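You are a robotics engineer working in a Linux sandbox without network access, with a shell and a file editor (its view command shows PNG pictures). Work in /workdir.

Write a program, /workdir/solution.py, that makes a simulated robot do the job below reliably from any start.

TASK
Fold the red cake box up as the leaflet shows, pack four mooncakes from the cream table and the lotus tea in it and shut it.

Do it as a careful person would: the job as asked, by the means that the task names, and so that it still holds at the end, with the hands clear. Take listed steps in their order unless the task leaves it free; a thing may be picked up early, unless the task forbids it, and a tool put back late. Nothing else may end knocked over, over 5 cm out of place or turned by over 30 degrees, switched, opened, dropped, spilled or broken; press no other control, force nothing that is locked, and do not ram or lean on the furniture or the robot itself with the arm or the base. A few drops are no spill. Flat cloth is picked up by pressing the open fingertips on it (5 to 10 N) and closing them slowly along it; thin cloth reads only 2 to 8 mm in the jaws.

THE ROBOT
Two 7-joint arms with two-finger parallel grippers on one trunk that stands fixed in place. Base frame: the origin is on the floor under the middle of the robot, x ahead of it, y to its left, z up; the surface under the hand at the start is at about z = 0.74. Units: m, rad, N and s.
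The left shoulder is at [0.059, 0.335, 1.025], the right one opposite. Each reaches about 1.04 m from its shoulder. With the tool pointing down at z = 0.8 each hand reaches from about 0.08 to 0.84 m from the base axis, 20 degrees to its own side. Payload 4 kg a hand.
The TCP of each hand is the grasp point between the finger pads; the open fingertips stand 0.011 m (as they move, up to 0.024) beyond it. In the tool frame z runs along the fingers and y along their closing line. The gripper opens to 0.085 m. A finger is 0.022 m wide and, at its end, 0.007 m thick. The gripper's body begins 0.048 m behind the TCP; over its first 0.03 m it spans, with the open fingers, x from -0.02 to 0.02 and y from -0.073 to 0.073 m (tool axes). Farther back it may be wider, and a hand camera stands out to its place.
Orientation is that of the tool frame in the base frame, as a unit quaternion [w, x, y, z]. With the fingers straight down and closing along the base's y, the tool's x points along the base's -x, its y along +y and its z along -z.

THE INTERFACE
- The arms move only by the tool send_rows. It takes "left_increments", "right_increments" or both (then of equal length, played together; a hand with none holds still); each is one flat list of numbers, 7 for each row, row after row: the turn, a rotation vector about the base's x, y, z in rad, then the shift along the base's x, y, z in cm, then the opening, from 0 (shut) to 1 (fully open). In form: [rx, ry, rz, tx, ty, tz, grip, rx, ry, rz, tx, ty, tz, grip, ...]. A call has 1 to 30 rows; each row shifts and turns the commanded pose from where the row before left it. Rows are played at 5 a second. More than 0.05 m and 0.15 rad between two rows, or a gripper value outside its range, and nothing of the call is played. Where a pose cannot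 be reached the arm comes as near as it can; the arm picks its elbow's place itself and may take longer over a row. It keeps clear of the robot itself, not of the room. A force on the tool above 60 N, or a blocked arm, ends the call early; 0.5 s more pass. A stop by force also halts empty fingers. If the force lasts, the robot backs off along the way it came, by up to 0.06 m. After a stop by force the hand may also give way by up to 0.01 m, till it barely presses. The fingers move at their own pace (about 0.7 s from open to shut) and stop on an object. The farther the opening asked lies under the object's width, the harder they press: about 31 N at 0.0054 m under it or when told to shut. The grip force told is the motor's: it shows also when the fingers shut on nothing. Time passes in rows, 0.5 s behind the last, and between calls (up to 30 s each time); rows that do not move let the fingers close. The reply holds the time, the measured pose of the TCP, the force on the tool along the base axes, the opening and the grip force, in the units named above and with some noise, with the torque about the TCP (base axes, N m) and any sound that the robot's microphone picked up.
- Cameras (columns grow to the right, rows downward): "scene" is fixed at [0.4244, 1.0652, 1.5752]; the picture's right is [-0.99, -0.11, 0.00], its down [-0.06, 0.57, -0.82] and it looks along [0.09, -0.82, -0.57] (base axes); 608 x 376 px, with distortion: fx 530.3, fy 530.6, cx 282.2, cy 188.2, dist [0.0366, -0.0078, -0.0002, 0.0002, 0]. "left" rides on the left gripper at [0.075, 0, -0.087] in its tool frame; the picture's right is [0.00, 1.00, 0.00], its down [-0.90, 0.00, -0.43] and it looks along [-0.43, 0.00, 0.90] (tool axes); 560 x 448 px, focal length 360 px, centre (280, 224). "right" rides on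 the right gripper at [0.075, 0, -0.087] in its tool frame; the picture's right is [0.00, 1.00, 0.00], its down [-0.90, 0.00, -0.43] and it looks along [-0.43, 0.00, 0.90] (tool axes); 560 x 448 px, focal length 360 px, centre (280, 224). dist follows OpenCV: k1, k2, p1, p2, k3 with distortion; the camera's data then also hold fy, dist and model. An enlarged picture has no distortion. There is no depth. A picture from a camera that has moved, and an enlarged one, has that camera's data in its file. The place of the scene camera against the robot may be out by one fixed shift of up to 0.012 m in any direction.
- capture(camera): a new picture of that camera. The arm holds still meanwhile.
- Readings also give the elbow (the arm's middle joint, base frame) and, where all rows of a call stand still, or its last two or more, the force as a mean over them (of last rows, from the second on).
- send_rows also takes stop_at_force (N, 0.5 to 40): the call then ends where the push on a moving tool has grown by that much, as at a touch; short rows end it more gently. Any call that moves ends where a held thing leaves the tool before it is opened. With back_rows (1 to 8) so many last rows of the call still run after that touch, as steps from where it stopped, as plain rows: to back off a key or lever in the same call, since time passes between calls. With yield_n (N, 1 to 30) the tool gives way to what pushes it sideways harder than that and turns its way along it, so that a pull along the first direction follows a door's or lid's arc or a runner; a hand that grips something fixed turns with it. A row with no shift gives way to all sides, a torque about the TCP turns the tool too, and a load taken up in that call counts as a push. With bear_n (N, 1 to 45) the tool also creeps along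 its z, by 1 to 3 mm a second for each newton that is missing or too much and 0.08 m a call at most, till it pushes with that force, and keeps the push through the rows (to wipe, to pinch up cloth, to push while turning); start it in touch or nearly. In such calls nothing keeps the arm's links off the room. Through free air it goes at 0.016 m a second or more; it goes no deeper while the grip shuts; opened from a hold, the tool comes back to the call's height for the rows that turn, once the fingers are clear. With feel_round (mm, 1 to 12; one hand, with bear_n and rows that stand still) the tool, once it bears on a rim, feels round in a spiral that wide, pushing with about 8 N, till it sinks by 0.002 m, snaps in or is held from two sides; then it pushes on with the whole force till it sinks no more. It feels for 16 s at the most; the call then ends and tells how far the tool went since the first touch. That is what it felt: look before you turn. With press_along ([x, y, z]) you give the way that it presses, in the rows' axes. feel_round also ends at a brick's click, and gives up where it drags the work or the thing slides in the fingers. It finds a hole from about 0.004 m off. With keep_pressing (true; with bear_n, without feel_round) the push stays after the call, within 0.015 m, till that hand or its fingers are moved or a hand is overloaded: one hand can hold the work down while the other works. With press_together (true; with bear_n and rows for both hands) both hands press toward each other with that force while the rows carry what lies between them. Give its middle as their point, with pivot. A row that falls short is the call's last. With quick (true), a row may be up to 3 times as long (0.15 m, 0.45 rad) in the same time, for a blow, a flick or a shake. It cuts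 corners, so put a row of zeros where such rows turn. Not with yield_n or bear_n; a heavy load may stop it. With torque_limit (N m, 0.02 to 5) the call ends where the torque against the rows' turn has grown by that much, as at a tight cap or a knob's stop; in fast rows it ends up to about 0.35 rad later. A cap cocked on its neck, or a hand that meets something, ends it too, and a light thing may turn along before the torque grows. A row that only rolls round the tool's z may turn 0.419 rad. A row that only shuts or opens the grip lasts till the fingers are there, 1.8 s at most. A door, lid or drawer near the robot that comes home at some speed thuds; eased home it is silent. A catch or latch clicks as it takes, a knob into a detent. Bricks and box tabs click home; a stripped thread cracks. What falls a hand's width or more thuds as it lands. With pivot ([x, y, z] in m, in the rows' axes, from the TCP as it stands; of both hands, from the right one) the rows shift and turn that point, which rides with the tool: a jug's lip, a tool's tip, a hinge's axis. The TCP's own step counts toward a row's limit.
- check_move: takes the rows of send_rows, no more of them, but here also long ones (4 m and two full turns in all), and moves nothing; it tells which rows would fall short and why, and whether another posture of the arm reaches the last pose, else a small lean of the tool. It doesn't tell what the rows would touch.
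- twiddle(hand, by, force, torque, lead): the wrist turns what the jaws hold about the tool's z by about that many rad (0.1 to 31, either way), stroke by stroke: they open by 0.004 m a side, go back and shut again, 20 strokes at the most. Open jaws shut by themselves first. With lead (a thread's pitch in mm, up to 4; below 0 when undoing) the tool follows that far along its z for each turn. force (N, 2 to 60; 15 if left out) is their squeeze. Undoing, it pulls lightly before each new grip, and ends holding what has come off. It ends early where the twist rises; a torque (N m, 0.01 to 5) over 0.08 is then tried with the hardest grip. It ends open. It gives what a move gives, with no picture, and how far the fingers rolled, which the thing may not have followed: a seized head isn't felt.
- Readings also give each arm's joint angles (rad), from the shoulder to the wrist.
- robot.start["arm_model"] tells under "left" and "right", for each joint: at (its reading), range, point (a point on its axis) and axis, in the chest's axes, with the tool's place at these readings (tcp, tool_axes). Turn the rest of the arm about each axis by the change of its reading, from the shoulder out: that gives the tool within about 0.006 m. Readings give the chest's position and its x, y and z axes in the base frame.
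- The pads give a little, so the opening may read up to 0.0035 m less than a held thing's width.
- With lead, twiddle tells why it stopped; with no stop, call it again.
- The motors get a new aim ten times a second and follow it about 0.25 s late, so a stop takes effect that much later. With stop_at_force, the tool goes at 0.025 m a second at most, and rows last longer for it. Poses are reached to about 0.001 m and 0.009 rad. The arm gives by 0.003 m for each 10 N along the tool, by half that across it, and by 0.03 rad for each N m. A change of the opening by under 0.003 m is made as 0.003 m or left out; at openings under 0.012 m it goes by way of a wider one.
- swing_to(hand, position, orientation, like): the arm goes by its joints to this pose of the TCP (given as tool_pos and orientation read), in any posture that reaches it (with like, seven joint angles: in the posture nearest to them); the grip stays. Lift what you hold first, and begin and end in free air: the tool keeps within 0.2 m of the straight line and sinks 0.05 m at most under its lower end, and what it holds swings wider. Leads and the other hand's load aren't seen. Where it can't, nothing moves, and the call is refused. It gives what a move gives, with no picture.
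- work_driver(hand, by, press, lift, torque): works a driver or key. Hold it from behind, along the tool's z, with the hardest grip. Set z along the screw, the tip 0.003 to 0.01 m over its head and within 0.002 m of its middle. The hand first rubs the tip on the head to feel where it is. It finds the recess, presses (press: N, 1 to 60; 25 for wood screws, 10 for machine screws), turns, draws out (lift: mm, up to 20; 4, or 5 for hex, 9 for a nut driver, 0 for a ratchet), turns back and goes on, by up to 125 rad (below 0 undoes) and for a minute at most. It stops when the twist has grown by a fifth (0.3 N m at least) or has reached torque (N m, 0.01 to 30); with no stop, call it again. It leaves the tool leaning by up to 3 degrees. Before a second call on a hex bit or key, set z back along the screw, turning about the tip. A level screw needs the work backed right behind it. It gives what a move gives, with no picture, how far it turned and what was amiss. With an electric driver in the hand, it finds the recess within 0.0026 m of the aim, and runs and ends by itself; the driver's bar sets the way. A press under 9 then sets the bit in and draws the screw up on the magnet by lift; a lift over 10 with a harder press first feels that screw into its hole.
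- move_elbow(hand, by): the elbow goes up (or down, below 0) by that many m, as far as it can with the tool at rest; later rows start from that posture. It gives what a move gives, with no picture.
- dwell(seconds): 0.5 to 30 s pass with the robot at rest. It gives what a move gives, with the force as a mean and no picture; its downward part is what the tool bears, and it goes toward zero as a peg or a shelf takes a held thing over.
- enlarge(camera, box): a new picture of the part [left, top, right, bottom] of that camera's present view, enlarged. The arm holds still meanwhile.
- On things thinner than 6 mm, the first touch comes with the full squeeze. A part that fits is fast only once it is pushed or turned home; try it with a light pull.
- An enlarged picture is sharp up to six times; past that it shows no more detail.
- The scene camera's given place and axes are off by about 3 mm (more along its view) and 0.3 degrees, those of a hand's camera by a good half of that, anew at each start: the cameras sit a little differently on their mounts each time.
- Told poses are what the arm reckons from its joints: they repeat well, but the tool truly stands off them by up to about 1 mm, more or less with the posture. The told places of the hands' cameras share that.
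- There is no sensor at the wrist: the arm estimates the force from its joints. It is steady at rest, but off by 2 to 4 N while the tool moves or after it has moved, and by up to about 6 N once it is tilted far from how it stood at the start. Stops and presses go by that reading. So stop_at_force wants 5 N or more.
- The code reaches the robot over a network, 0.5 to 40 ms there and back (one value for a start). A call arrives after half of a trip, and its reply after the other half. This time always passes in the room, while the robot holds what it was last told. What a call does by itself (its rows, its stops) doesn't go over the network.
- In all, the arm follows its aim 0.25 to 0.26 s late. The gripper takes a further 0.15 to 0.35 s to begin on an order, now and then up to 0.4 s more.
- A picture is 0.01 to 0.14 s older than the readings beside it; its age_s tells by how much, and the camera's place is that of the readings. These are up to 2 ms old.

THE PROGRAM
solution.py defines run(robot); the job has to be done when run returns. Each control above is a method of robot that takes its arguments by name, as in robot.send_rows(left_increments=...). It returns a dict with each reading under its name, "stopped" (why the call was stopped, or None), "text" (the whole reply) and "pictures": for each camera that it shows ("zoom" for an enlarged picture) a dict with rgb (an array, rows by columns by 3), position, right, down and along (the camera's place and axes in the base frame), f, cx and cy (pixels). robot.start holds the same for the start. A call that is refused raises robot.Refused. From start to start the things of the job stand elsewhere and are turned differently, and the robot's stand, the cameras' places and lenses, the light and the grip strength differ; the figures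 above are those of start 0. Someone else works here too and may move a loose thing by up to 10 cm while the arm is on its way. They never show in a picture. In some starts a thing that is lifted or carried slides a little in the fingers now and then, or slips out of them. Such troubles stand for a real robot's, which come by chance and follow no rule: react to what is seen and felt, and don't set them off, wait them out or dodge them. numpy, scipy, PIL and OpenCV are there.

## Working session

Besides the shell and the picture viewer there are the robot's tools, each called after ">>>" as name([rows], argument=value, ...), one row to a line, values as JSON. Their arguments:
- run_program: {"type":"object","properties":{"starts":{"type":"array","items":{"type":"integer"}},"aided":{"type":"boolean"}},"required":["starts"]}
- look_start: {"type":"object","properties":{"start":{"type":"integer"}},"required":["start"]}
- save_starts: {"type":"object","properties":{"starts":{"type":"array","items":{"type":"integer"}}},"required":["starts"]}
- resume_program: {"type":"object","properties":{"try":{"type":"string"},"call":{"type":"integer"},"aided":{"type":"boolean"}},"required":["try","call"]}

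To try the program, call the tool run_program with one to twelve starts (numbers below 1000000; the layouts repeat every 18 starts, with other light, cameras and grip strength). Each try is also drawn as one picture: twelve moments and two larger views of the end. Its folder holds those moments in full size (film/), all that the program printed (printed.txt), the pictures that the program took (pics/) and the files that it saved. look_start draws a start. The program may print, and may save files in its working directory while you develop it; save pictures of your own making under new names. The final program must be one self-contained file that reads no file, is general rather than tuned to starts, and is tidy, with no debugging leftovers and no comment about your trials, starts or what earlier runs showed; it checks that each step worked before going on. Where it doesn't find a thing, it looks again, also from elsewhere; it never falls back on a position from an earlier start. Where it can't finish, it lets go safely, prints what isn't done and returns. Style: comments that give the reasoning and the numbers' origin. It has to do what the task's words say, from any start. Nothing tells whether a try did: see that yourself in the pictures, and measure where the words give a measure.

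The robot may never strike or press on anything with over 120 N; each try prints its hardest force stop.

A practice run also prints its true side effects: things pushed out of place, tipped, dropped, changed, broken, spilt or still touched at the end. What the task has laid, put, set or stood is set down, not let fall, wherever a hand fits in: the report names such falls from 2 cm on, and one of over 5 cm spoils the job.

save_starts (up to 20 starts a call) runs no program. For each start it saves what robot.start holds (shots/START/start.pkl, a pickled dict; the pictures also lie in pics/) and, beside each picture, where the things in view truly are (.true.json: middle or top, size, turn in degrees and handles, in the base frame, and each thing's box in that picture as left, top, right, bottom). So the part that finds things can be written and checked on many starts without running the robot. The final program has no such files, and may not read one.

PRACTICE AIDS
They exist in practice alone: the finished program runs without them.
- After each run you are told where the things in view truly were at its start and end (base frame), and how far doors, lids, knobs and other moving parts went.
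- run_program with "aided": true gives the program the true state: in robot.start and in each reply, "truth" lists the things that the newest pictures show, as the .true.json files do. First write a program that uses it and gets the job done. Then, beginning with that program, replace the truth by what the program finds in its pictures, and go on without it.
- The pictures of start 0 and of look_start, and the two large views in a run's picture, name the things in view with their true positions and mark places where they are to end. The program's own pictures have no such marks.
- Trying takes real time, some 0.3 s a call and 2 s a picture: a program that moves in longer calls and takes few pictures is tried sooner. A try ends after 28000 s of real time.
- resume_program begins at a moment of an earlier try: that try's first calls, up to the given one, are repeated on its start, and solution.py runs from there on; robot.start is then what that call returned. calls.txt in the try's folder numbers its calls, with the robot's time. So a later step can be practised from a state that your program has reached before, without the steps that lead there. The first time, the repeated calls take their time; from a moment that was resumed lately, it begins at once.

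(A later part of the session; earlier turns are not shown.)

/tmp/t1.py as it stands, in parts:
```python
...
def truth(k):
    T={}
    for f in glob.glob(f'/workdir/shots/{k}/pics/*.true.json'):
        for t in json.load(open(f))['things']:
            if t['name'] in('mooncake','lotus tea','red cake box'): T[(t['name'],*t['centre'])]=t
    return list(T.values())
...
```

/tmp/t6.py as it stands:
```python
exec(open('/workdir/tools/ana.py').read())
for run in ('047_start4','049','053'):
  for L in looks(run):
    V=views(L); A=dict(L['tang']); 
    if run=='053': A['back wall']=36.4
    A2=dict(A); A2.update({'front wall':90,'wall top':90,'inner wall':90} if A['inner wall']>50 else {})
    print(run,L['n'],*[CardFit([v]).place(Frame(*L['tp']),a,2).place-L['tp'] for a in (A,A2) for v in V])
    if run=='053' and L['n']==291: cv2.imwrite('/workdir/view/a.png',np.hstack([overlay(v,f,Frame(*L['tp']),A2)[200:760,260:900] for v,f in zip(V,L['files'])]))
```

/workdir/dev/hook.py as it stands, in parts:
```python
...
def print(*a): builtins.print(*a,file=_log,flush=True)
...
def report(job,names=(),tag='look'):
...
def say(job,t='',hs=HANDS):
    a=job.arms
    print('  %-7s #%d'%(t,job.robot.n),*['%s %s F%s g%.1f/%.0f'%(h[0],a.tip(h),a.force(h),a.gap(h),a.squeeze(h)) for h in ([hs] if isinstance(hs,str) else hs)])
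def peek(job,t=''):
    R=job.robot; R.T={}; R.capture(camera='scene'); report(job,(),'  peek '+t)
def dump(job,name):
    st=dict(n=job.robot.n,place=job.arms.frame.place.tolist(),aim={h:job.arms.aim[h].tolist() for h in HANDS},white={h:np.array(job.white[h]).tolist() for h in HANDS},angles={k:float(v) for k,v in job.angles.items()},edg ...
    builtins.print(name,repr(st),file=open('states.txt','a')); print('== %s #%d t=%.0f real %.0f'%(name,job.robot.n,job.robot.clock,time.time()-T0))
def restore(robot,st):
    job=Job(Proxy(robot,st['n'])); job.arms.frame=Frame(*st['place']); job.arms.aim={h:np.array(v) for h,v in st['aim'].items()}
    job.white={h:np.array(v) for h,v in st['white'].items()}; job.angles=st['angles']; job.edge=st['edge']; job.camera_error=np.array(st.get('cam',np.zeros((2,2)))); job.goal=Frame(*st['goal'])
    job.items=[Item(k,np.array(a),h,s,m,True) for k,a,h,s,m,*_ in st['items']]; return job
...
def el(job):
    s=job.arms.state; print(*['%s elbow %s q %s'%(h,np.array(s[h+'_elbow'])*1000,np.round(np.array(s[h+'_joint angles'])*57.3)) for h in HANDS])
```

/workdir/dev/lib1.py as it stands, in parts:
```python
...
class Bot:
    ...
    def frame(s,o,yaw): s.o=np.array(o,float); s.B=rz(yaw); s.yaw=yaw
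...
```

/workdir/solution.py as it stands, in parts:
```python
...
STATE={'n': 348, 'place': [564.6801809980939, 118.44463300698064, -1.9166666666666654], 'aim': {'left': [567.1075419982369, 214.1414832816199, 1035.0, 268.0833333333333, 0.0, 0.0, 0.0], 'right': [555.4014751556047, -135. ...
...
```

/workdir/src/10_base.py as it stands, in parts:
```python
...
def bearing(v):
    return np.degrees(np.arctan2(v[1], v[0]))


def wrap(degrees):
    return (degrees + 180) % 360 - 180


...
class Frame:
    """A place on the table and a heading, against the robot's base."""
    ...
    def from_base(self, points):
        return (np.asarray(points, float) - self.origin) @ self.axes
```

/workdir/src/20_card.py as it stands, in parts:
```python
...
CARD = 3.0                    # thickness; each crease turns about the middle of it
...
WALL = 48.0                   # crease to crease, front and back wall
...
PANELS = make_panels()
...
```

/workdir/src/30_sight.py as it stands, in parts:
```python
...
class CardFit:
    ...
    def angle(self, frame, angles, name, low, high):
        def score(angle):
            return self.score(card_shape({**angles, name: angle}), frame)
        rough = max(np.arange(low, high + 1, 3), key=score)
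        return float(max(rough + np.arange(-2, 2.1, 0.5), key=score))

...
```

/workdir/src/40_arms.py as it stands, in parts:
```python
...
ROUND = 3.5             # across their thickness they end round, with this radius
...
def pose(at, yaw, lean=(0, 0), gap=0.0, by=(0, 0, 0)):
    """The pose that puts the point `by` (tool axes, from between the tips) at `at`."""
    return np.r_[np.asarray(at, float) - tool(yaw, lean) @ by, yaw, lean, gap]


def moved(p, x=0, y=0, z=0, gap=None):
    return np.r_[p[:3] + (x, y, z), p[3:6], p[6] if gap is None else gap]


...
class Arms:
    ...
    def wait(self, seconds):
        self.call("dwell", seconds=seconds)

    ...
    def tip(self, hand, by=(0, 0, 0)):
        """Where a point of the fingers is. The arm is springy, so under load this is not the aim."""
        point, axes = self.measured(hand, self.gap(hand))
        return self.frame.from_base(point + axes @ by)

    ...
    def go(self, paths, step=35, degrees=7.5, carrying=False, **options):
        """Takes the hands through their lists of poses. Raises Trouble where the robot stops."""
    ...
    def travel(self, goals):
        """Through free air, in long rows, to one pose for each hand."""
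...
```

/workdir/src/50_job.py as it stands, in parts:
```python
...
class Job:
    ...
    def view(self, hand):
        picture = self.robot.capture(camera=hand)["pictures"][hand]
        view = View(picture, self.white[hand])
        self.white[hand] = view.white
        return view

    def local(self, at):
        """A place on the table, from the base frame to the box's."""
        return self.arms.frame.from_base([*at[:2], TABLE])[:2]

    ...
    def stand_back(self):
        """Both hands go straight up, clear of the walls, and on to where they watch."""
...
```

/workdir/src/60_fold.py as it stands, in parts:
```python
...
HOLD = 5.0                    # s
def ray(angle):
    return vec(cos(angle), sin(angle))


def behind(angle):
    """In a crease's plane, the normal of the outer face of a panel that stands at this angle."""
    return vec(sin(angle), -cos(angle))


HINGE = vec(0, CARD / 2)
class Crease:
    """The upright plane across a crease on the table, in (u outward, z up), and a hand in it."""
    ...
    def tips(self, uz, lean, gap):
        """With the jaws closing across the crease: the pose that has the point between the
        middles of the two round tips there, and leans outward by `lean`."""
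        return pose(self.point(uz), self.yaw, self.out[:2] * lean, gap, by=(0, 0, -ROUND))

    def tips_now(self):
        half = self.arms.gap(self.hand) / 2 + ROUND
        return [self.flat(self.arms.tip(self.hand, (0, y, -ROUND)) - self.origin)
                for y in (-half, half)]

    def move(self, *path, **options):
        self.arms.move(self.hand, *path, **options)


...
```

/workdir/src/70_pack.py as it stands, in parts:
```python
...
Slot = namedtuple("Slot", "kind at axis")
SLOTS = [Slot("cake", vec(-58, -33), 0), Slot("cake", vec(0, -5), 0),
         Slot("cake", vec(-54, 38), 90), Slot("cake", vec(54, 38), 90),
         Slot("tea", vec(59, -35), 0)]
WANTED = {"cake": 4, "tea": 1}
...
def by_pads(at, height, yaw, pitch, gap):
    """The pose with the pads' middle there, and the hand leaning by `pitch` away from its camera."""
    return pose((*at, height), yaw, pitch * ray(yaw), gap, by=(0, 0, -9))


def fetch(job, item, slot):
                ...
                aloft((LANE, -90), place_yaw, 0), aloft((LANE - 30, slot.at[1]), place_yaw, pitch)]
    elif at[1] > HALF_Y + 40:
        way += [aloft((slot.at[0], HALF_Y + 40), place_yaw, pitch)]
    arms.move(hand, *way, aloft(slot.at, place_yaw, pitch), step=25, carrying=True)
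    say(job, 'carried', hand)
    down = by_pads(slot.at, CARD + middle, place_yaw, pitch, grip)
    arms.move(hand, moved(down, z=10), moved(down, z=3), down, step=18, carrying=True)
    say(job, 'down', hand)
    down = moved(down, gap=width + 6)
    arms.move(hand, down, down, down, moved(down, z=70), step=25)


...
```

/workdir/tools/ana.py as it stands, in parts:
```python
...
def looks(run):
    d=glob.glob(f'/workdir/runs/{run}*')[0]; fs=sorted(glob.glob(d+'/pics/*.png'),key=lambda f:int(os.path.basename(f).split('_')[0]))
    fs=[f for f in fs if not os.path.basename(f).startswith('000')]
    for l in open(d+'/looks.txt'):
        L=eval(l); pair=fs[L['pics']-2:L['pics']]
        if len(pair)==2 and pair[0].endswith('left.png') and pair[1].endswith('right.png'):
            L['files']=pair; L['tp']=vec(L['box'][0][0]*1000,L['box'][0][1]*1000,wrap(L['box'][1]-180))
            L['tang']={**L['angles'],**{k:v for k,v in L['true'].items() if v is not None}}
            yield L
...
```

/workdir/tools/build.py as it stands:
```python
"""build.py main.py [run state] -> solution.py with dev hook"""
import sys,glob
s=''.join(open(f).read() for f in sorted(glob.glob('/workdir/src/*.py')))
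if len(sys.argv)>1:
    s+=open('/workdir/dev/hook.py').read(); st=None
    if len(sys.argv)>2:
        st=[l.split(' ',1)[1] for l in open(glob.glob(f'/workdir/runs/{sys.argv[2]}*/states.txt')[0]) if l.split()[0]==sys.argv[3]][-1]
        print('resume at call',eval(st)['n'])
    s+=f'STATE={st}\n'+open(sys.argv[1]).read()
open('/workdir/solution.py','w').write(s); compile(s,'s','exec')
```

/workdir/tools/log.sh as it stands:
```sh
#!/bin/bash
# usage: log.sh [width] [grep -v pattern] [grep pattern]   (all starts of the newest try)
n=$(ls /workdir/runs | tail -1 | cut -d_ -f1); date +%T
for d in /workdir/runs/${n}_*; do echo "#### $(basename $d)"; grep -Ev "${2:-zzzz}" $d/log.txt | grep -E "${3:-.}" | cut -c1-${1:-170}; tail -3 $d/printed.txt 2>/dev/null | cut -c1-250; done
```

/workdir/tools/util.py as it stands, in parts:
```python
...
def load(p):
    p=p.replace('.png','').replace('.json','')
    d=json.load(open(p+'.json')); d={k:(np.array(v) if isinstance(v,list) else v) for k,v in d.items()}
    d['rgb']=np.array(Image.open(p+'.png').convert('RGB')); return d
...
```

View /workdir/view/a.png

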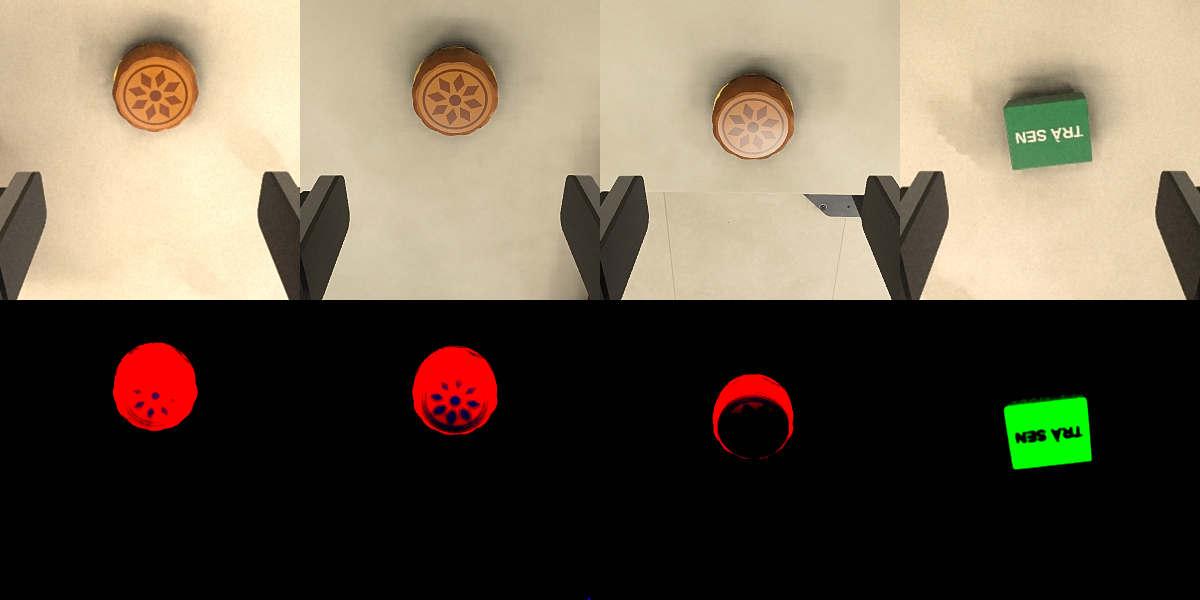

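```bash
cd /workdir; python3 - <<'E'
s=open('tools/ana.py').read()
s=s.replace("    for l in open(d+'/looks.txt'):\n","    n=len(open(d+'/truth.txt').readlines()) if os.path.exists(d+'/truth.txt') else eval(open(d+'/looks.txt').readlines()[-1])['pics']; fs=fs[-n:]\n    for l in open(d+'/looks.txt'):\n")
open('tools/ana.py','w').write(s)
E
sed -i "s/'047_start4','049'/'049'/" /tmp/t6.py; python3 /tmp/t6.py
```

```text
049 180 [ 1.2 -4.   0.1] [-1.  1.  0.] [ 1.2 -4.   0.1] [-1.   1.8  0.1]
049 201 [ 0.5 -4.  -0.7] [-1.   1.2 -0.7] [ 0.2 -4.  -0.7] [-1.   1.2 -0.7]
049 223 [ 0.  -4.  -0.7] [-0.2  2.  -0.7] [ 0.  -4.  -0.7] [-2.5  2.  -0.1]
049 242 [-2.2 -2.2  0.2] [-3.   2.8  0.2] [-2.2 -2.2  0.2] [-1.8  3.   0. ]
049 264 [-0.5 -4.5  0. ] [-0.5  0.   0. ] [-0.5 -4.5  0. ] [-0.5  0.   0. ]
053 291 [ 1.2 -4.5  0.2] [ 2.   0.5 -0.1] [ 1.2 -4.5  0.2] [ 2.   0.8 -0.1]
053 305 [ 2.  -4.5  0.3] [0.2 0.5 0.3] [ 2.  -4.5  0.3] [0.2 0.  0.3]
053 319 [ 1.8 -4.   0.3] [0.8 0.  0.3] [ 1.8 -4.   0.3] [0.8 0.  0.3]
053 334 [ 0.  -4.2  0.7] [1.5 0.2 0. ] [ 0.8 -4.2  0.5] [1.5 0.2 0. ]
053 348 [ 1.2 -4.5  0.7] [1.5 0.  0.1] [ 1.2 -4.5  0.7] [1.5 0.2 0. ]
```

View /workdir/view/a.png

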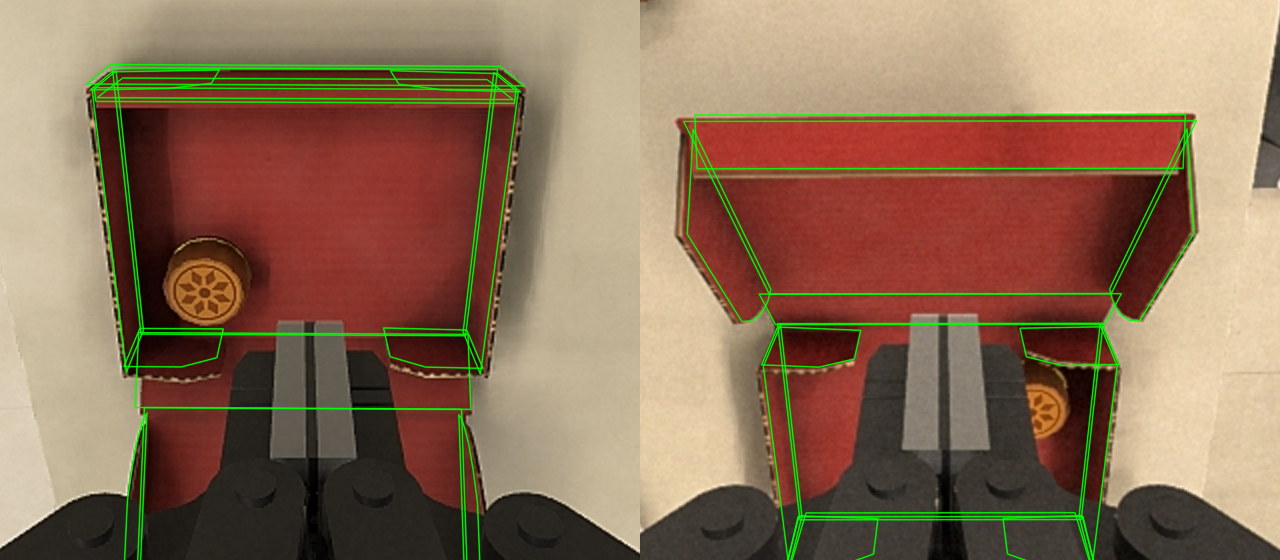

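```bash
cd /workdir; sed -i 's/vec(-58, -33), 0)/vec(-58, -30), 0)/; s/vec(59, -35), 0)/vec(59, -32), 0)/; s/gap=width + 6)/gap=width + 5)/' src/70_pack.py
cat > dev/m3.py <<'E'
def run(robot):
    job=restore(robot,STATE); a=job.arms; at=job.local((822,-330)); hd=105-a.frame.heading
    a.travel({'right':by_pads(at,200,hd-270,12,70)})
    for yaw,gs in ((hd-180,(42,39,36,33,25)),(hd-270,(52,49,46,30))):
        low=by_pads(at,15,yaw,0 if yaw==hd-180 else 12,74); a.move('right',moved(low,z=70),low)
        for g in gs:
            a.move('right',*[moved(low,gap=g)]*4); a.wait(1); say(job,'g%d'%g,'right')
        a.move('right',low,low,low,moved(low,z=70)); job.view('right')
E
python3 tools/build.py dev/m3.py 052_start4 back
```

```text
resume at call 277
```

>>> resume_program(try="052_start4", call=277, aided=true)

```text
start 4: the program ran to its end; ended at 553 s after 25 calls; force stops 0; side effects: none; picture: runs/055_start4/film.png
truly, at the start (base frame, m): red cake box middle [0.594, 0.08, 0.741], turned 148.0 degrees; mooncake middle [0.439, 0.343, 0.753], turned -73.0 degrees; red cake box inside top [0.594, 0.079, 0.743], turned 148.0 degrees; mooncake middle [0.855, -0.206, 0.753], turned -147.0 degrees; mooncake middle [0.713, -0.195, 0.753], turned 132.0 degrees; mooncake middle [0.71, 0.326, 0.753], turned -102.0 degrees; lotus tea middle [0.822, -0.33, 0.754], turned 105.0 degrees; red cake box right front ear middle [0.545, 0.245, 0.741], turned to -0.0 degrees (shut 90.0, open 0.0); red cake box right side middle [0.484, 0.15, 0.741], turned to 0.0 degrees (shut 90.0, open 0.0); red cake box front wall middle [0.654, 0.174, 0.741], turned to -0.0 degrees (shut 90.0, open 0.0); red cake box wall top middle [0.669, 0.197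, 0.741], turned to -0.0 degrees (shut 90.0, open 0.0); red cake box right back ear middle [0.425, 0.057, 0.741], turned to 0.0 degrees (shut 90.0, open 0.0); red cake box inner wall middle [0.683, 0.22, 0.741], turned to -0.0 degrees (shut 90.0, open 0.0); red cake box back wall middle [0.535, -0.013, 0.741], turned to -0.0 degrees (shut 90.0, open 0.0); red cake box right lid wing middle [0.375, -0.04, 0.741], turned to 0.0 degrees (shut 90.0, open 0.0); red cake box left front ear middle [0.765, 0.105, 0.741], turned to -0.0 degrees (shut 90.0, open 0.0)
truly, at the end (base frame, m): red cake box middle [0.565, 0.124, 0.741], turned 178.0 degrees; mooncake middle [0.439, 0.343, 0.753], turned -73.0 degrees; red cake box inside top [0.565, 0.123, 0.743], turned 178.0 degrees; mooncake middle [0.855, -0.206, 0.753], turned -147.0 degrees; mooncake middle [0.713, -0.195, 0.753], turned 132.0 degrees; mooncake middle [0.71, 0.326, 0.753], turned -102.0 degrees; lotus tea middle [0.825, -0.331, 0.754], turned 105.0 degrees; red cake box wall top middle [0.567, 0.208, 0.79], turned to 83.5 degrees (shut 90.0, open 0.0); red cake box inner wall middle [0.567, 0.204, 0.767], turned to 95.6 degrees (shut 90.0, open 0.0); red cake box front wall middle [0.567, 0.211, 0.766], turned to 89.4 degrees (shut 90.0, open 0.0); red cake box left lid wing middle [0.661, -0.06, 0.836], turned to 89.5 degrees (shut 90.0, open 0.0); red cake box right side middle [0.458, 0.128, 0.766], turned to 88.9 degrees (shut 90.0, open 0.0); red cake box left side middle [0.672, 0.121, 0.766], turned to 88.9 degrees (shut 90.0, open 0.0); red cake box lid flap middle [0.557, -0.126, 0.888], turned to 66.9 degrees (shut 90.0, open 0.0); red cake box right back ear middle [0.482, 0.043, 0.766], turned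 to 89.6 degrees (shut 90.0, open 0.0); red cake box left back ear middle [0.642, 0.039, 0.766], turned to 90.3 degrees (shut 90.0, open 0.0)
truly, parts that move: red cake box right front ear turns from 90 (shut) to 0 (open) degrees: -0 at the start, -0 to -0 on the way, -0 at the end; red cake box right side turns from 90 (shut) to 0 (open) degrees: 0 at the start, 0 to 88.9 on the way, 88.9 at the end; red cake box front wall turns from 90 (shut) to 0 (open) degrees: -0 at the start, -0 to 89.4 on the way, 89.4 at the end; red cake box wall top turns from 90 (shut) to 0 (open) degrees: -0 at the start, -0 to 83.5 on the way, 83.5 at the end; red cake box right back ear turns from 90 (shut) to 0 (open) degrees: 0 at the start, 0 to 89.6 on the way, 89.6 at the end; red cake box inner wall turns from 90 (shut) to 0 (open) degrees: -0 at the start, -0 to 95.6 on the way, 95.6 at the end; red cake box back wall turns from 90 (shut) to 0 (open) degrees: -0 at the start, -0 to -0 on the way, -0 at the end; red cake box right lid wing turns from 90 (shut) to 0 (open) degrees: 0 at the start, 0 to 89 on the way, 89 at the end
```

```bash
cd /workdir; tools/log.sh 220
```

```text
02:44:09
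#### 055_start4
  g42     #281 r [ 272.4 -442.9    6.1] F[1.  0.7 0.3] g42.5/0
  g39     #283 r [ 271.9 -442.9    7.1] F[1.  0.8 0.2] g42.5/18
  g36     #285 r [ 271.9 -442.9    7.1] F[0.9 0.8 0.3] g42.5/18
  g33     #287 r [ 271.9 -442.9    7. ] F[ 0.9  0.8 -0.1] g42.5/33
  g25     #289 r [ 271.8 -442.7    7.9] F[0.7 0.2 0.1] g42.5/33
  g52     #294 r [ 274.8 -442.2    6.6] F[-0.7  1.9 -0.3] g52.1/0
  g49     #296 r [ 274.9 -442.2    6.2] F[-0.7  1.9 -0.2] g49.9/2
  g46     #298 r [ 275.  -442.1    7.1] F[-1.   1.7 -0.7] g49.9/18
  g30     #300 r [ 274.1 -441.7    9.1] F[-0.3  1.1 -0.2] g49.9/32
```

```bash
cd /workdir; python3 - <<'E'
import json,glob
for k in range(18):
    S=set()
    for f in glob.glob(f'shots/{k}/pics/*.true.json'):
        for t in json.load(open(f))['things']:
            if 'size' in t and t['name'] in('mooncake','lotus tea','red cake box','box leaflet'): S.add((t['name'][-4:],tuple(round(x*1000) for x in t['size']))+((tuple(round(x*1000) for x in t['centre'][:2]),t['yaw']) if 'leaf' in t['name'] else ()))
    print(k,sorted(S))
E
cat runs/055_start4/truth.txt | cut -c1-400
```

```text
0 [(' box', (213, 173, 3)), (' tea', (50, 40, 28)), ('cake', (52, 52, 27))]
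1 [(' box', (213, 173, 3)), (' tea', (50, 40, 28)), ('cake', (52, 52, 27))]
2 [(' box', (213, 173, 3)), (' tea', (50, 40, 28)), ('cake', (52, 52, 27))]
3 [(' box', (213, 173, 3)), (' tea', (50, 40, 28)), ('cake', (52, 52, 27))]
4 [(' box', (213, 173, 3)), (' tea', (50, 40, 28)), ('cake', (52, 52, 27))]
5 [(' box', (213, 173, 3)), (' tea', (50, 40, 28)), ('cake', (52, 52, 27))]
6 [(' box', (213, 173, 3)), (' tea', (50, 40, 28)), ('cake', (52, 52, 27))]
7 [(' box', (213, 173, 3)), (' tea', (50, 40, 28)), ('cake', (52, 52, 27))]
8 [(' box', (213, 173, 3)), (' tea', (50, 40, 28)), ('cake', (52, 52, 27))]
9 [(' box', (213, 173, 3)), (' tea', (50, 40, 28)), ('cake', (52, 52, 27))]
10 [(' box', (213, 173, 3)), (' tea', (50, 40, 28)), ('cake', (52, 52, 27))]
11 [(' box', (213, 173, 3)), (' tea', (50, 40, 28)), ('cake', (52, 52, 27))]
12 [(' box', (213, 173, 3)), (' tea', (50, 40, 28)), ('cake', (52, 52, 27))]
13 [(' box', (213, 173, 3)), (' tea', (50, 40, 28)), ('cake', (52, 52, 27))]
14 [(' box', (213, 173, 3)), (' tea', (50, 40, 28)), ('cake', (52, 52, 27))]
15 [(' box', (213, 173, 3)), (' tea', (50, 40, 28)), ('cake', (52, 52, 27))]
16 [(' box', (213, 173, 3)), (' tea', (50, 40, 28)), ('cake', (52, 52, 27))]
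17 [(' box', (213, 173, 3)), (' tea', (50, 40, 28)), ('cake', (52, 52, 27))]
(1, 'right', [{'name': 'red cake box', 'centre': [0.565, 0.124, 0.741], 'size': [0.213, 0.173, 0.003], 'yaw': 178.0, 'tilt': 0, 'foot_top_z': [0.74, 0.743]}, {'name': 'mooncake', 'centre': [0.439, 0.343, 0.753], 'size': [0.052, 0.052, 0.027], 'yaw': -73.0, 'tilt': 0, 'foot_top_z': [0.74, 0.767]}, {'name': 'mooncake', 'centre': [0.855, -0.206, 0.753], 'size': [0.052, 0.052, 0.027], 'yaw': -147.0, '
(2, 'right', [{'name': 'red cake box', 'centre': [0.565, 0.124, 0.741], 'size': [0.213, 0.173, 0.003], 'yaw': 178.0, 'tilt': 0, 'foot_top_z': [0.74, 0.743]}, {'name': 'mooncake', 'centre': [0.439, 0.343, 0.753], 'size': [0.052, 0.052, 0.027], 'yaw': -73.0, 'tilt': 0, 'foot_top_z': [0.74, 0.767]}, {'name': 'mooncake', 'centre': [0.855, -0.206, 0.753], 'size': [0.052, 0.052, 0.027], 'yaw': -147.0, '
```

```bash
cd /workdir; cat > src/80_shut.py <<'E'
# ------------------------------------------------------------------------------------------------
# Shutting. `wall` is the back wall's angle and `lid` the lid's against the table, so that the shut
# box has 90 and 180.

def lid_point(wall, lid, along, off):
    """In the back crease's plane: so far along the lid from its root, and so far off its middle."""
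    return HINGE + WALL * ray(wall) + along * ray(lid) + off * behind(lid)


def tuck_lid(job):
    """The right hand's open fingers take back wall and lid over, one finger on each. The left hand
    stops the box from sliding, and then bends the flap in behind the front wall."""
    arms = job.arms
    back = Crease(arms, "back wall", "right", -180)
    front = Crease(arms, "front wall", "left", 180)
    gap, clear = 70, ROUND + CARD / 2
    span = gap + 2 * ROUND

    def under(wall, lid, along):
        return back.tips(lid_point(wall, lid, along, clear) + ray(-69) * span / 2, 69, gap)

    def astride(wall, lid, push):
        lower = HINGE + 41 * ray(wall) + clear * behind(wall)
        root = lid_point(wall, lid, 0, clear - 2)
        ahead = (root - lower) @ ray(lid)
        upper = root + ray(lid) * (np.sqrt(ahead ** 2 + span ** 2 - np.sum((root - lower) ** 2))
                                   - ahead)
        return back.tips((upper + lower) / 2 - (push, 0), 180 - bearing(upper - lower) % 360, gap)

    def finger(u, z):
        return front.tips((u, z), 65, 0)

    def lower_lid(aim, wanted):
        """The arm gives, so where its upper finger truly is tells the lid's angle."""
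        for _ in range(3):
            at = max(back.tips_now(), key=lambda tip: tip[1]) - lid_point(90, 0, 0, 0)
            short = wanted - bearing(at) - np.degrees(np.arcsin(clear / np.linalg.norm(at)))
            print('   lid', wanted, aim, short)
            if short < 1:
                break
            aim += min(short, 6)
            back.move(astride(90, aim, 3), step=4)
        return aim

    rest = job.angles["back wall"] - 6
    first = under(rest, rest, 150)
    arms.travel({"left": finger(45, 75), "right": moved(first, y=-70, z=110)})
    arms.go({"left": [finger(20, 43), finger(6, 43)], "right": [moved(first, y=-60), first]})
    back.move(under(38, 50, 140), under(44, 70, 125), under(50, 92, 100), step=14)
    say(job, 'under'); peek(job)
    back.move(*[astride(*p) for p in ((47, 115, 0), (65, 116, 0), (80, 118, 3), (90, 120, 5),
                                      (90, 135, 5), (90, 150, 4), (90, 163, 3))], step=8, degrees=4)
    say(job, 'over'); peek(job)
    # At 162 the flap's edge hangs 18 over the front wall.
    aim = lower_lid(163, 162)
    front.move(finger(28, 43), finger(28, 81))
    say(job, 'left off'); peek(job)
    front.move(finger(2, 81), finger(-19, 81), step=6)
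    say(job, 'flap'); peek(job)
    arms.go({"left": [finger(-14, 66)], "right": [astride(90, aim + 9, 3)]}, step=4)
    aim = lower_lid(aim + 9, 170)
    say(job, 'down'); peek(job)
    front.move(finger(2, 66), finger(32, 71), step=8)
    back.move(astride(90, aim + 10, 3), step=4)
    aim = lower_lid(aim + 10, 181)
    say(job, 'shut'); peek(job)
    arms.wait(HOLD)
    back.move(*[astride(90, lid, -3) for lid in (180, 176, 170)], moved(astride(90, 170, -3), y=-20, z=60), step=8)
    peek(job)


E
python3 - <<'E'
s=open('/workdir/dev/hook.py').read()
s=s.replace("""    R=job.robot; R.T={}; R.capture(camera='scene'); report(job,(),'  peek '+t)""","""    R=job.robot; R.T={}
    for c in PEEK: R.capture(camera=c)
    b=R.T.get('red cake box'); print('   peek #%d'%R.n,b and job.arms.frame.from_base(np.array(b['centre'])*1000)[:2],b and (round(wrap(b['yaw']-180-job.arms.frame.heading)),b['tilt']),*['%s=%.0f'%(short(n),R.T[n]['now']) for n in PANELS if 'now' in R.T.get(n,{})])
PEEK=['scene']""")
open('/workdir/dev/hook.py','w').write(s)
E
cat > dev/m3.py <<'E'
PEEK+=['left','right']
def run(robot):
    job=restore(robot,STATE); a=job.arms; a.frame=Frame(564.3,122,-2)
    try:
        tuck_lid(job)
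        job.stand_back()
        a.travel({'left':pose((0,190,200),270,(0,45)),'right':pose((0,-190,200),-270,(0,-45))}); peek(job); a.wait(20); peek(job); dump(job,'shut')
    except Trouble as e:
        print('TROUBLE',e); say(job); peek(job); el(job)
E
python3 tools/build.py dev/m3.py 053_start4 packed
```

```text
resume at call 348
```

>>> resume_program(try="053_start4", call=348, aided=true)

```text
start 4: the program ran to its end; ended at 678 s after 43 calls; force stops 0; side effects: none; picture: runs/056_start4/film.png
truly, at the start (base frame, m): red cake box middle [0.594, 0.08, 0.741], turned 148.0 degrees; mooncake middle [0.439, 0.343, 0.753], turned -73.0 degrees; red cake box inside top [0.594, 0.079, 0.743], turned 148.0 degrees; mooncake middle [0.855, -0.206, 0.753], turned -147.0 degrees; mooncake middle [0.713, -0.195, 0.753], turned 132.0 degrees; mooncake middle [0.71, 0.326, 0.753], turned -102.0 degrees; lotus tea middle [0.822, -0.33, 0.754], turned 105.0 degrees; red cake box right front ear middle [0.545, 0.245, 0.741], turned to -0.0 degrees (shut 90.0, open 0.0); red cake box right side middle [0.484, 0.15, 0.741], turned to 0.0 degrees (shut 90.0, open 0.0); red cake box front wall middle [0.654, 0.174, 0.741], turned to -0.0 degrees (shut 90.0, open 0.0); red cake box wall top middle [0.669, 0.197, 0.741], turned to -0.0 degrees (shut 90.0, open 0.0); red cake box right back ear middle [0.425, 0.057, 0.741], turned to 0.0 degrees (shut 90.0, open 0.0); red cake box inner wall middle [0.683, 0.22, 0.741], turned to -0.0 degrees (shut 90.0, open 0.0); red cake box back wall middle [0.535, -0.013, 0.741], turned to -0.0 degrees (shut 90.0, open 0.0); red cake box right lid wing middle [0.375, -0.04, 0.741], turned to 0.0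 degrees (shut 90.0, open 0.0); red cake box left front ear middle [0.765, 0.105, 0.741], turned to -0.0 degrees (shut 90.0, open 0.0)
truly, at the end (base frame, m): red cake box middle [0.565, 0.127, 0.741], turned 178.0 degrees; red cake box wall top middle [0.568, 0.21, 0.79], turned to 83.4 degrees (shut 90.0, open 0.0); red cake box front wall middle [0.568, 0.213, 0.766], turned to 89.4 degrees (shut 90.0, open 0.0); red cake box inner wall middle [0.568, 0.206, 0.767], turned to 95.7 degrees (shut 90.0, open 0.0); red cake box lid flap middle [0.568, 0.203, 0.769], turned to 89.9 degrees (shut 90.0, open 0.0); red cake box back wall middle [0.562, 0.04, 0.766], turned to 90.0 degrees (shut 90.0, open 0.0); red cake box lid middle [0.565, 0.122, 0.789], turned to 90.3 degrees (shut 90.0, open 0.0); red cake box right lid wing middle [0.463, 0.128, 0.77], turned to 89.0 degrees (shut 90.0, open 0.0); red cake box left lid wing middle [0.667, 0.121, 0.77], turned to 89.5 degrees (shut 90.0, open 0.0); red cake box right side middle [0.458, 0.13, 0.766], turned to 89.1 degrees (shut 90.0, open 0.0); red cake box left side middle [0.672, 0.123, 0.766], turned to 89.2 degrees (shut 90.0, open 0.0); box leaflet middle [0.918, 0.072, 0.873], turned -78.0 degrees
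truly, parts that move: red cake box right front ear turns from 90 (shut) to 0 (open) degrees: -0 at the start, -0 to -0 on the way, -0 at the end; red cake box right side turns from 90 (shut) to 0 (open) degrees: 0 at the start, 0 to 89.1 on the way, 89.1 at the end; red cake box front wall turns from 90 (shut) to 0 (open) degrees: -0 at the start, -0 to 90.5 on the way, 89.4 at the end; red cake box wall top turns from 90 (shut) to 0 (open) degrees: -0 at the start, -0 to 83.5 on the way, 83.4 at the end; red cake box right back ear turns from 90 (shut) to 0 (open) degrees: 0 at the start, 0 to 90.9 on the way, 90.9 at the end; red cake box inner wall turns from 90 (shut) to 0 (open) degrees: -0 at the start, -0 to 95.7 on the way, 95.7 at the end; red cake box back wall turns from 90 (shut) to 0 (open) degrees: -0 at the start, -0 to 90.6 on the way, 90 at the end; red cake box right lid wing turns from 90 (shut) to 0 (open) degrees: 0 at the start, 0 to 89 on the way, 89 at the end
```

```bash
cd /workdir; tools/log.sh 220
```

```text
02:48:15
#### 056_start4
  under   #351 l [-0.6 89.4 42.9] F[ 1.4  0.8 -0.1] g0.0/27 r [   0.3 -129.2  102.2] F[-2.8  1.1  0.1] g70.1/0
   peek #354 [-0.3 -0. ] (0, 0) fw=89 wt=84 iw=96 bw=76 l=4 f=67 fs=89 fw=90 fbe=90 ns=89 nw=89 nbe=88
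  over    #355 l [ 0.1 91.8 42.6] F[ 1.7  4.1 -0.5] g0.0/27 r [  1.  -52.8  57.3] F[-2.2 -2.1  1.6] g71.5/1
   peek #358 [0.6 3. ] (0, 0) fw=90 wt=84 iw=96 bw=90 l=68 f=67 fs=89 fw=90 fbe=91 ns=89 nw=89 nbe=91
   lid 162 163 -0.7399801150428105
  left off #359 l [ -0.5 111.1  80.4] F[ 1.   1.2 -0.2] g0.0/27 r [  1.2 -52.4  55.8] F[-0.9  0.1  1.3] g71.3/0
   peek #362 [0.5 5. ] (0, 0) fw=89 wt=83 iw=96 bw=91 l=70 f=67 fs=89 fw=90 fbe=91 ns=89 nw=89 nbe=91
  flap    #363 l [-0.1 66.4 80.7] F[0.2 5.8 0.9] g0.0/27 r [  1.3 -53.9  57.3] F[-1.5 -2.1  2.6] g72.0/3
   peek #366 [0.5 5. ] (0, 0) fw=89 wt=83 iw=96 bw=86 l=72 f=119 fs=89 fw=90 ns=89 nw=89
   lid 170 172 0.3003900957907697
  down    #367 l [-0.5 70.6 64. ] F[ 1.8  4.7 -1.4] g0.0/27 r [  0.9 -51.3  53.8] F[-0.3 -2.7  5.8] g72.7/6
   peek #370 [0.5 5. ] (0, 0) fw=89 wt=83 iw=96 bw=88 l=77 f=119 fs=89 ns=89 nw=89
   !! #372 t=641.7 ['stopped in row 2 (right hand): the held thing left the tool; the commanded pose is now the measured one']
   lid 181 182 -0.9058067057279899
  shut    #373 l [  0.1 115.5  69.3] F[ 1.1  1.  -0.9] g0.0/27 r [  0.7 -50.   44.6] F[ 2.1 -0.3  2.5] g70.8/1
   peek #376 [0.5 5. ] (0, 0) fw=89 wt=83 iw=96 bw=90 l=89 f=91 fs=89 ns=89 nw=89
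   peek #381 [0.5 5. ] (0, 0) fw=89 wt=83 iw=96 bw=90 l=90 f=90 fs=89 ns=89 nw=89
   peek #387 [0.5 5. ] (0, 0) fw=89 wt=83 iw=96 bw=90 l=90 f=90 fs=89 fw=90 ns=89 nw=89
   peek #391 [0.5 5. ] (0, 0) fw=89 wt=83 iw=96 bw=90 l=90 f=90 fs=89 fw=90 ns=89 nw=89
== shut #391 t=678 real 120
```

```bash
cd /workdir; wc -l src/* dev/* tools/*; cat src/10_base.py src/20_card.py
```

```text
    69 src/10_base.py
    66 src/20_card.py
   231 src/30_sight.py
   200 src/40_arms.py
   198 src/50_job.py
   316 src/60_fold.py
   159 src/70_pack.py
    71 src/80_shut.py
    13 dev/crease.py
    21 dev/e1.py
    37 dev/e2.py
    14 dev/e3.py
    14 dev/e4.py
    57 dev/hook.py
    28 dev/kin.py
    81 dev/lib0.py
   111 dev/lib1.py
    12 dev/m1.py
    15 dev/m2.py
     9 dev/m3.py
    72 dev/p1.py
    40 dev/p2.py
    93 dev/p3.py
    37 dev/s1.py
    42 dev/s2.py
    10 dev/s3.py
    26 dev/s4.py
    13 dev/s5.py
     4 dev/s6.py
    13 dev/s7.py
     9 dev/s8.py
    15 dev/s9.py
    11 dev/survey.py
    21 tools/ana.py
    10 tools/build.py
     4 tools/log.sh
    16 tools/montage.py
    18 tools/tops.py
    23 tools/util.py
  2199 total
"""Fold the red cake box, pack four mooncakes and the lotus tea, and shut it.

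Lengths are in mm, angles in degrees, forces in N. Most poses are given in the box's frame: the
origin lies on the table under the middle of the box's floor, +Y points to the front wall, -Y to
the lid and +X to the "far" side wall. The blank is first slid round till these axes are the
robot's, so that each hand always meets each crease in the same way.
"""
import re
from collections import namedtuple

import cv2
import numpy as np
from scipy.spatial.transform import Rotation

TABLE = 740.0                                  # height of the table top, from the task's text
HANDS = ("left", "right")
SIDE = {"left": 1, "right": -1}                # on which side of the robot (+-y) a hand belongs
OTHER = {"left": "right", "right": "left"}
UP = np.array([0.0, 0.0, 1.0])


class Trouble(Exception):
    """A step did not go as it should; the message says how."""


def vec(*values):
    return np.array(values, float)


def sin(degrees):
    return np.sin(np.radians(degrees))


def cos(degrees):
    return np.cos(np.radians(degrees))


def bearing(v):
    return np.degrees(np.arctan2(v[1], v[0]))


def wrap(degrees):
    return (degrees + 180) % 360 - 180


def turn(axis, degrees):
    return Rotation.from_rotvec(np.radians(degrees) * np.asarray(axis, float)).as_matrix()


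def spin(degrees):
    """Rotation about the vertical."""
    c, s = cos(degrees), sin(degrees)
    return np.array([[c, -s, 0], [s, c, 0], [0, 0, 1]])


class Frame:
    """A place on the table and a heading, against the robot's base."""

    def __init__(self, x=0.0, y=0.0, heading=0.0):
        self.place = vec(x, y, heading)
        self.origin, self.heading, self.axes = vec(x, y, TABLE), heading, spin(heading)

    def to_base(self, points):
        return np.asarray(points, float) @ self.axes.T + self.origin

    def from_base(self, points):
        return (np.asarray(points, float) - self.origin) @ self.axes


# ------------------------------------------------------------------------------------------------
# The card. All its measures are taken from pictures of the flat blank.

CARD = 3.0                    # thickness; each crease turns about the middle of it
HALF_X, HALF_Y = 106.5, 86.5  # from the middle of the floor to its creases
WALL = 48.0                   # crease to crease, front and back wall
WALL_TOP = 6.8                # the strip between the front wall and the inner wall
LID = 163.0

# A panel hangs on its parent by a crease through `hinge` and extends `length` along `out`. Its
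# outline is in (along the crease, out from it) and begins and ends on the crease.
Panel = namedtuple("Panel", "parent hinge out length outline")


def panel(parent, hinge, out, outline):
    outline = np.array(outline, float)
    return Panel(parent, vec(*hinge, CARD / 2), vec(*out, 0), outline[:, 1].max(), outline)


def both_ways(half):
    return half + [(-s, d) for s, d in half[::-1]]


def make_panels():
    panels = {
        "front wall": panel("floor", (0, HALF_Y), (0, 1), both_ways([(108, 0), (108, WALL)])),
        "wall top": panel("front wall", (0, HALF_Y + WALL), (0, 1),
                          both_ways([(104, 0), (104, WALL_TOP)])),
        "inner wall": panel("wall top", (0, HALF_Y + WALL + WALL_TOP), (0, 1),
                            both_ways([(103.5, 0), (101, 45.2)])),
        "back wall": panel("floor", (0, -HALF_Y), (0, -1), both_ways([(108, 0), (108, WALL)])),
        "lid": panel("back wall", (0, -HALF_Y - WALL), (0, -1), both_ways([(102, 0), (102, LID)])),
        "flap": panel("lid", (0, -HALF_Y - WALL - LID), (0, -1), both_ways([(97.5, 0), (86, 40)])),
    }
    wing = [(3.5, 0), (6, 8), (11, 15), (20, 24), (34, 33), (51, 40.5), (141, 40.5), (156, 0)]
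    for name, sx in (("far", 1), ("near", -1)):
        panels[name + " side"] = panel("floor", (sx * HALF_X, 0), (sx, 0),
                                       both_ways([(84.5, 0), (84.5, 47)]))
        panels[name + " wing"] = panel("lid", (sx * 102, -HALF_Y - WALL), (sx, 0),
                                       [(sx * s, d) for s, d in wing])
        for end, sy, length in (("front", 1, 59.5), ("back", -1, 54.5)):
            ear = [(2.5, 0), (2.5, length), (35.5, length), (45.5, length - 20), (45.5, 0)]
            panels[f"{name} {end} ear"] = panel(name + " side", (sx * HALF_X, sy * 83), (0, sy),
                                                [(sx * sy * s, d) for s, d in ear])
    return panels


PANELS = make_panels()
FLOOR = np.array([(HALF_X, HALF_Y), (HALF_X, -HALF_Y), (-HALF_X, -HALF_Y), (-HALF_X, HALF_Y)])


def card_shape(angles):
    """Middle surface and inner normal of each panel, in the box's frame, with the creases folded
    by `angles`."""
    placed = {"floor": (np.eye(3), np.zeros(3))}
    shape = {"floor": (np.c_[FLOOR, np.full(4, CARD / 2)], UP)}
    for name, p in PANELS.items():
        along = np.cross(p.out, UP)
        fold = turn(along, angles.get(name, 0))
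        axes, shift = placed[p.parent]
        axes, shift = placed[name] = axes @ fold, shift + axes @ (p.hinge - fold @ p.hinge)
        flat = p.hinge + np.outer(p.outline[:, 0], along) + np.outer(p.outline[:, 1], p.out)
        shape[name] = flat @ axes.T + shift, axes[:, 2]
    return shape
```

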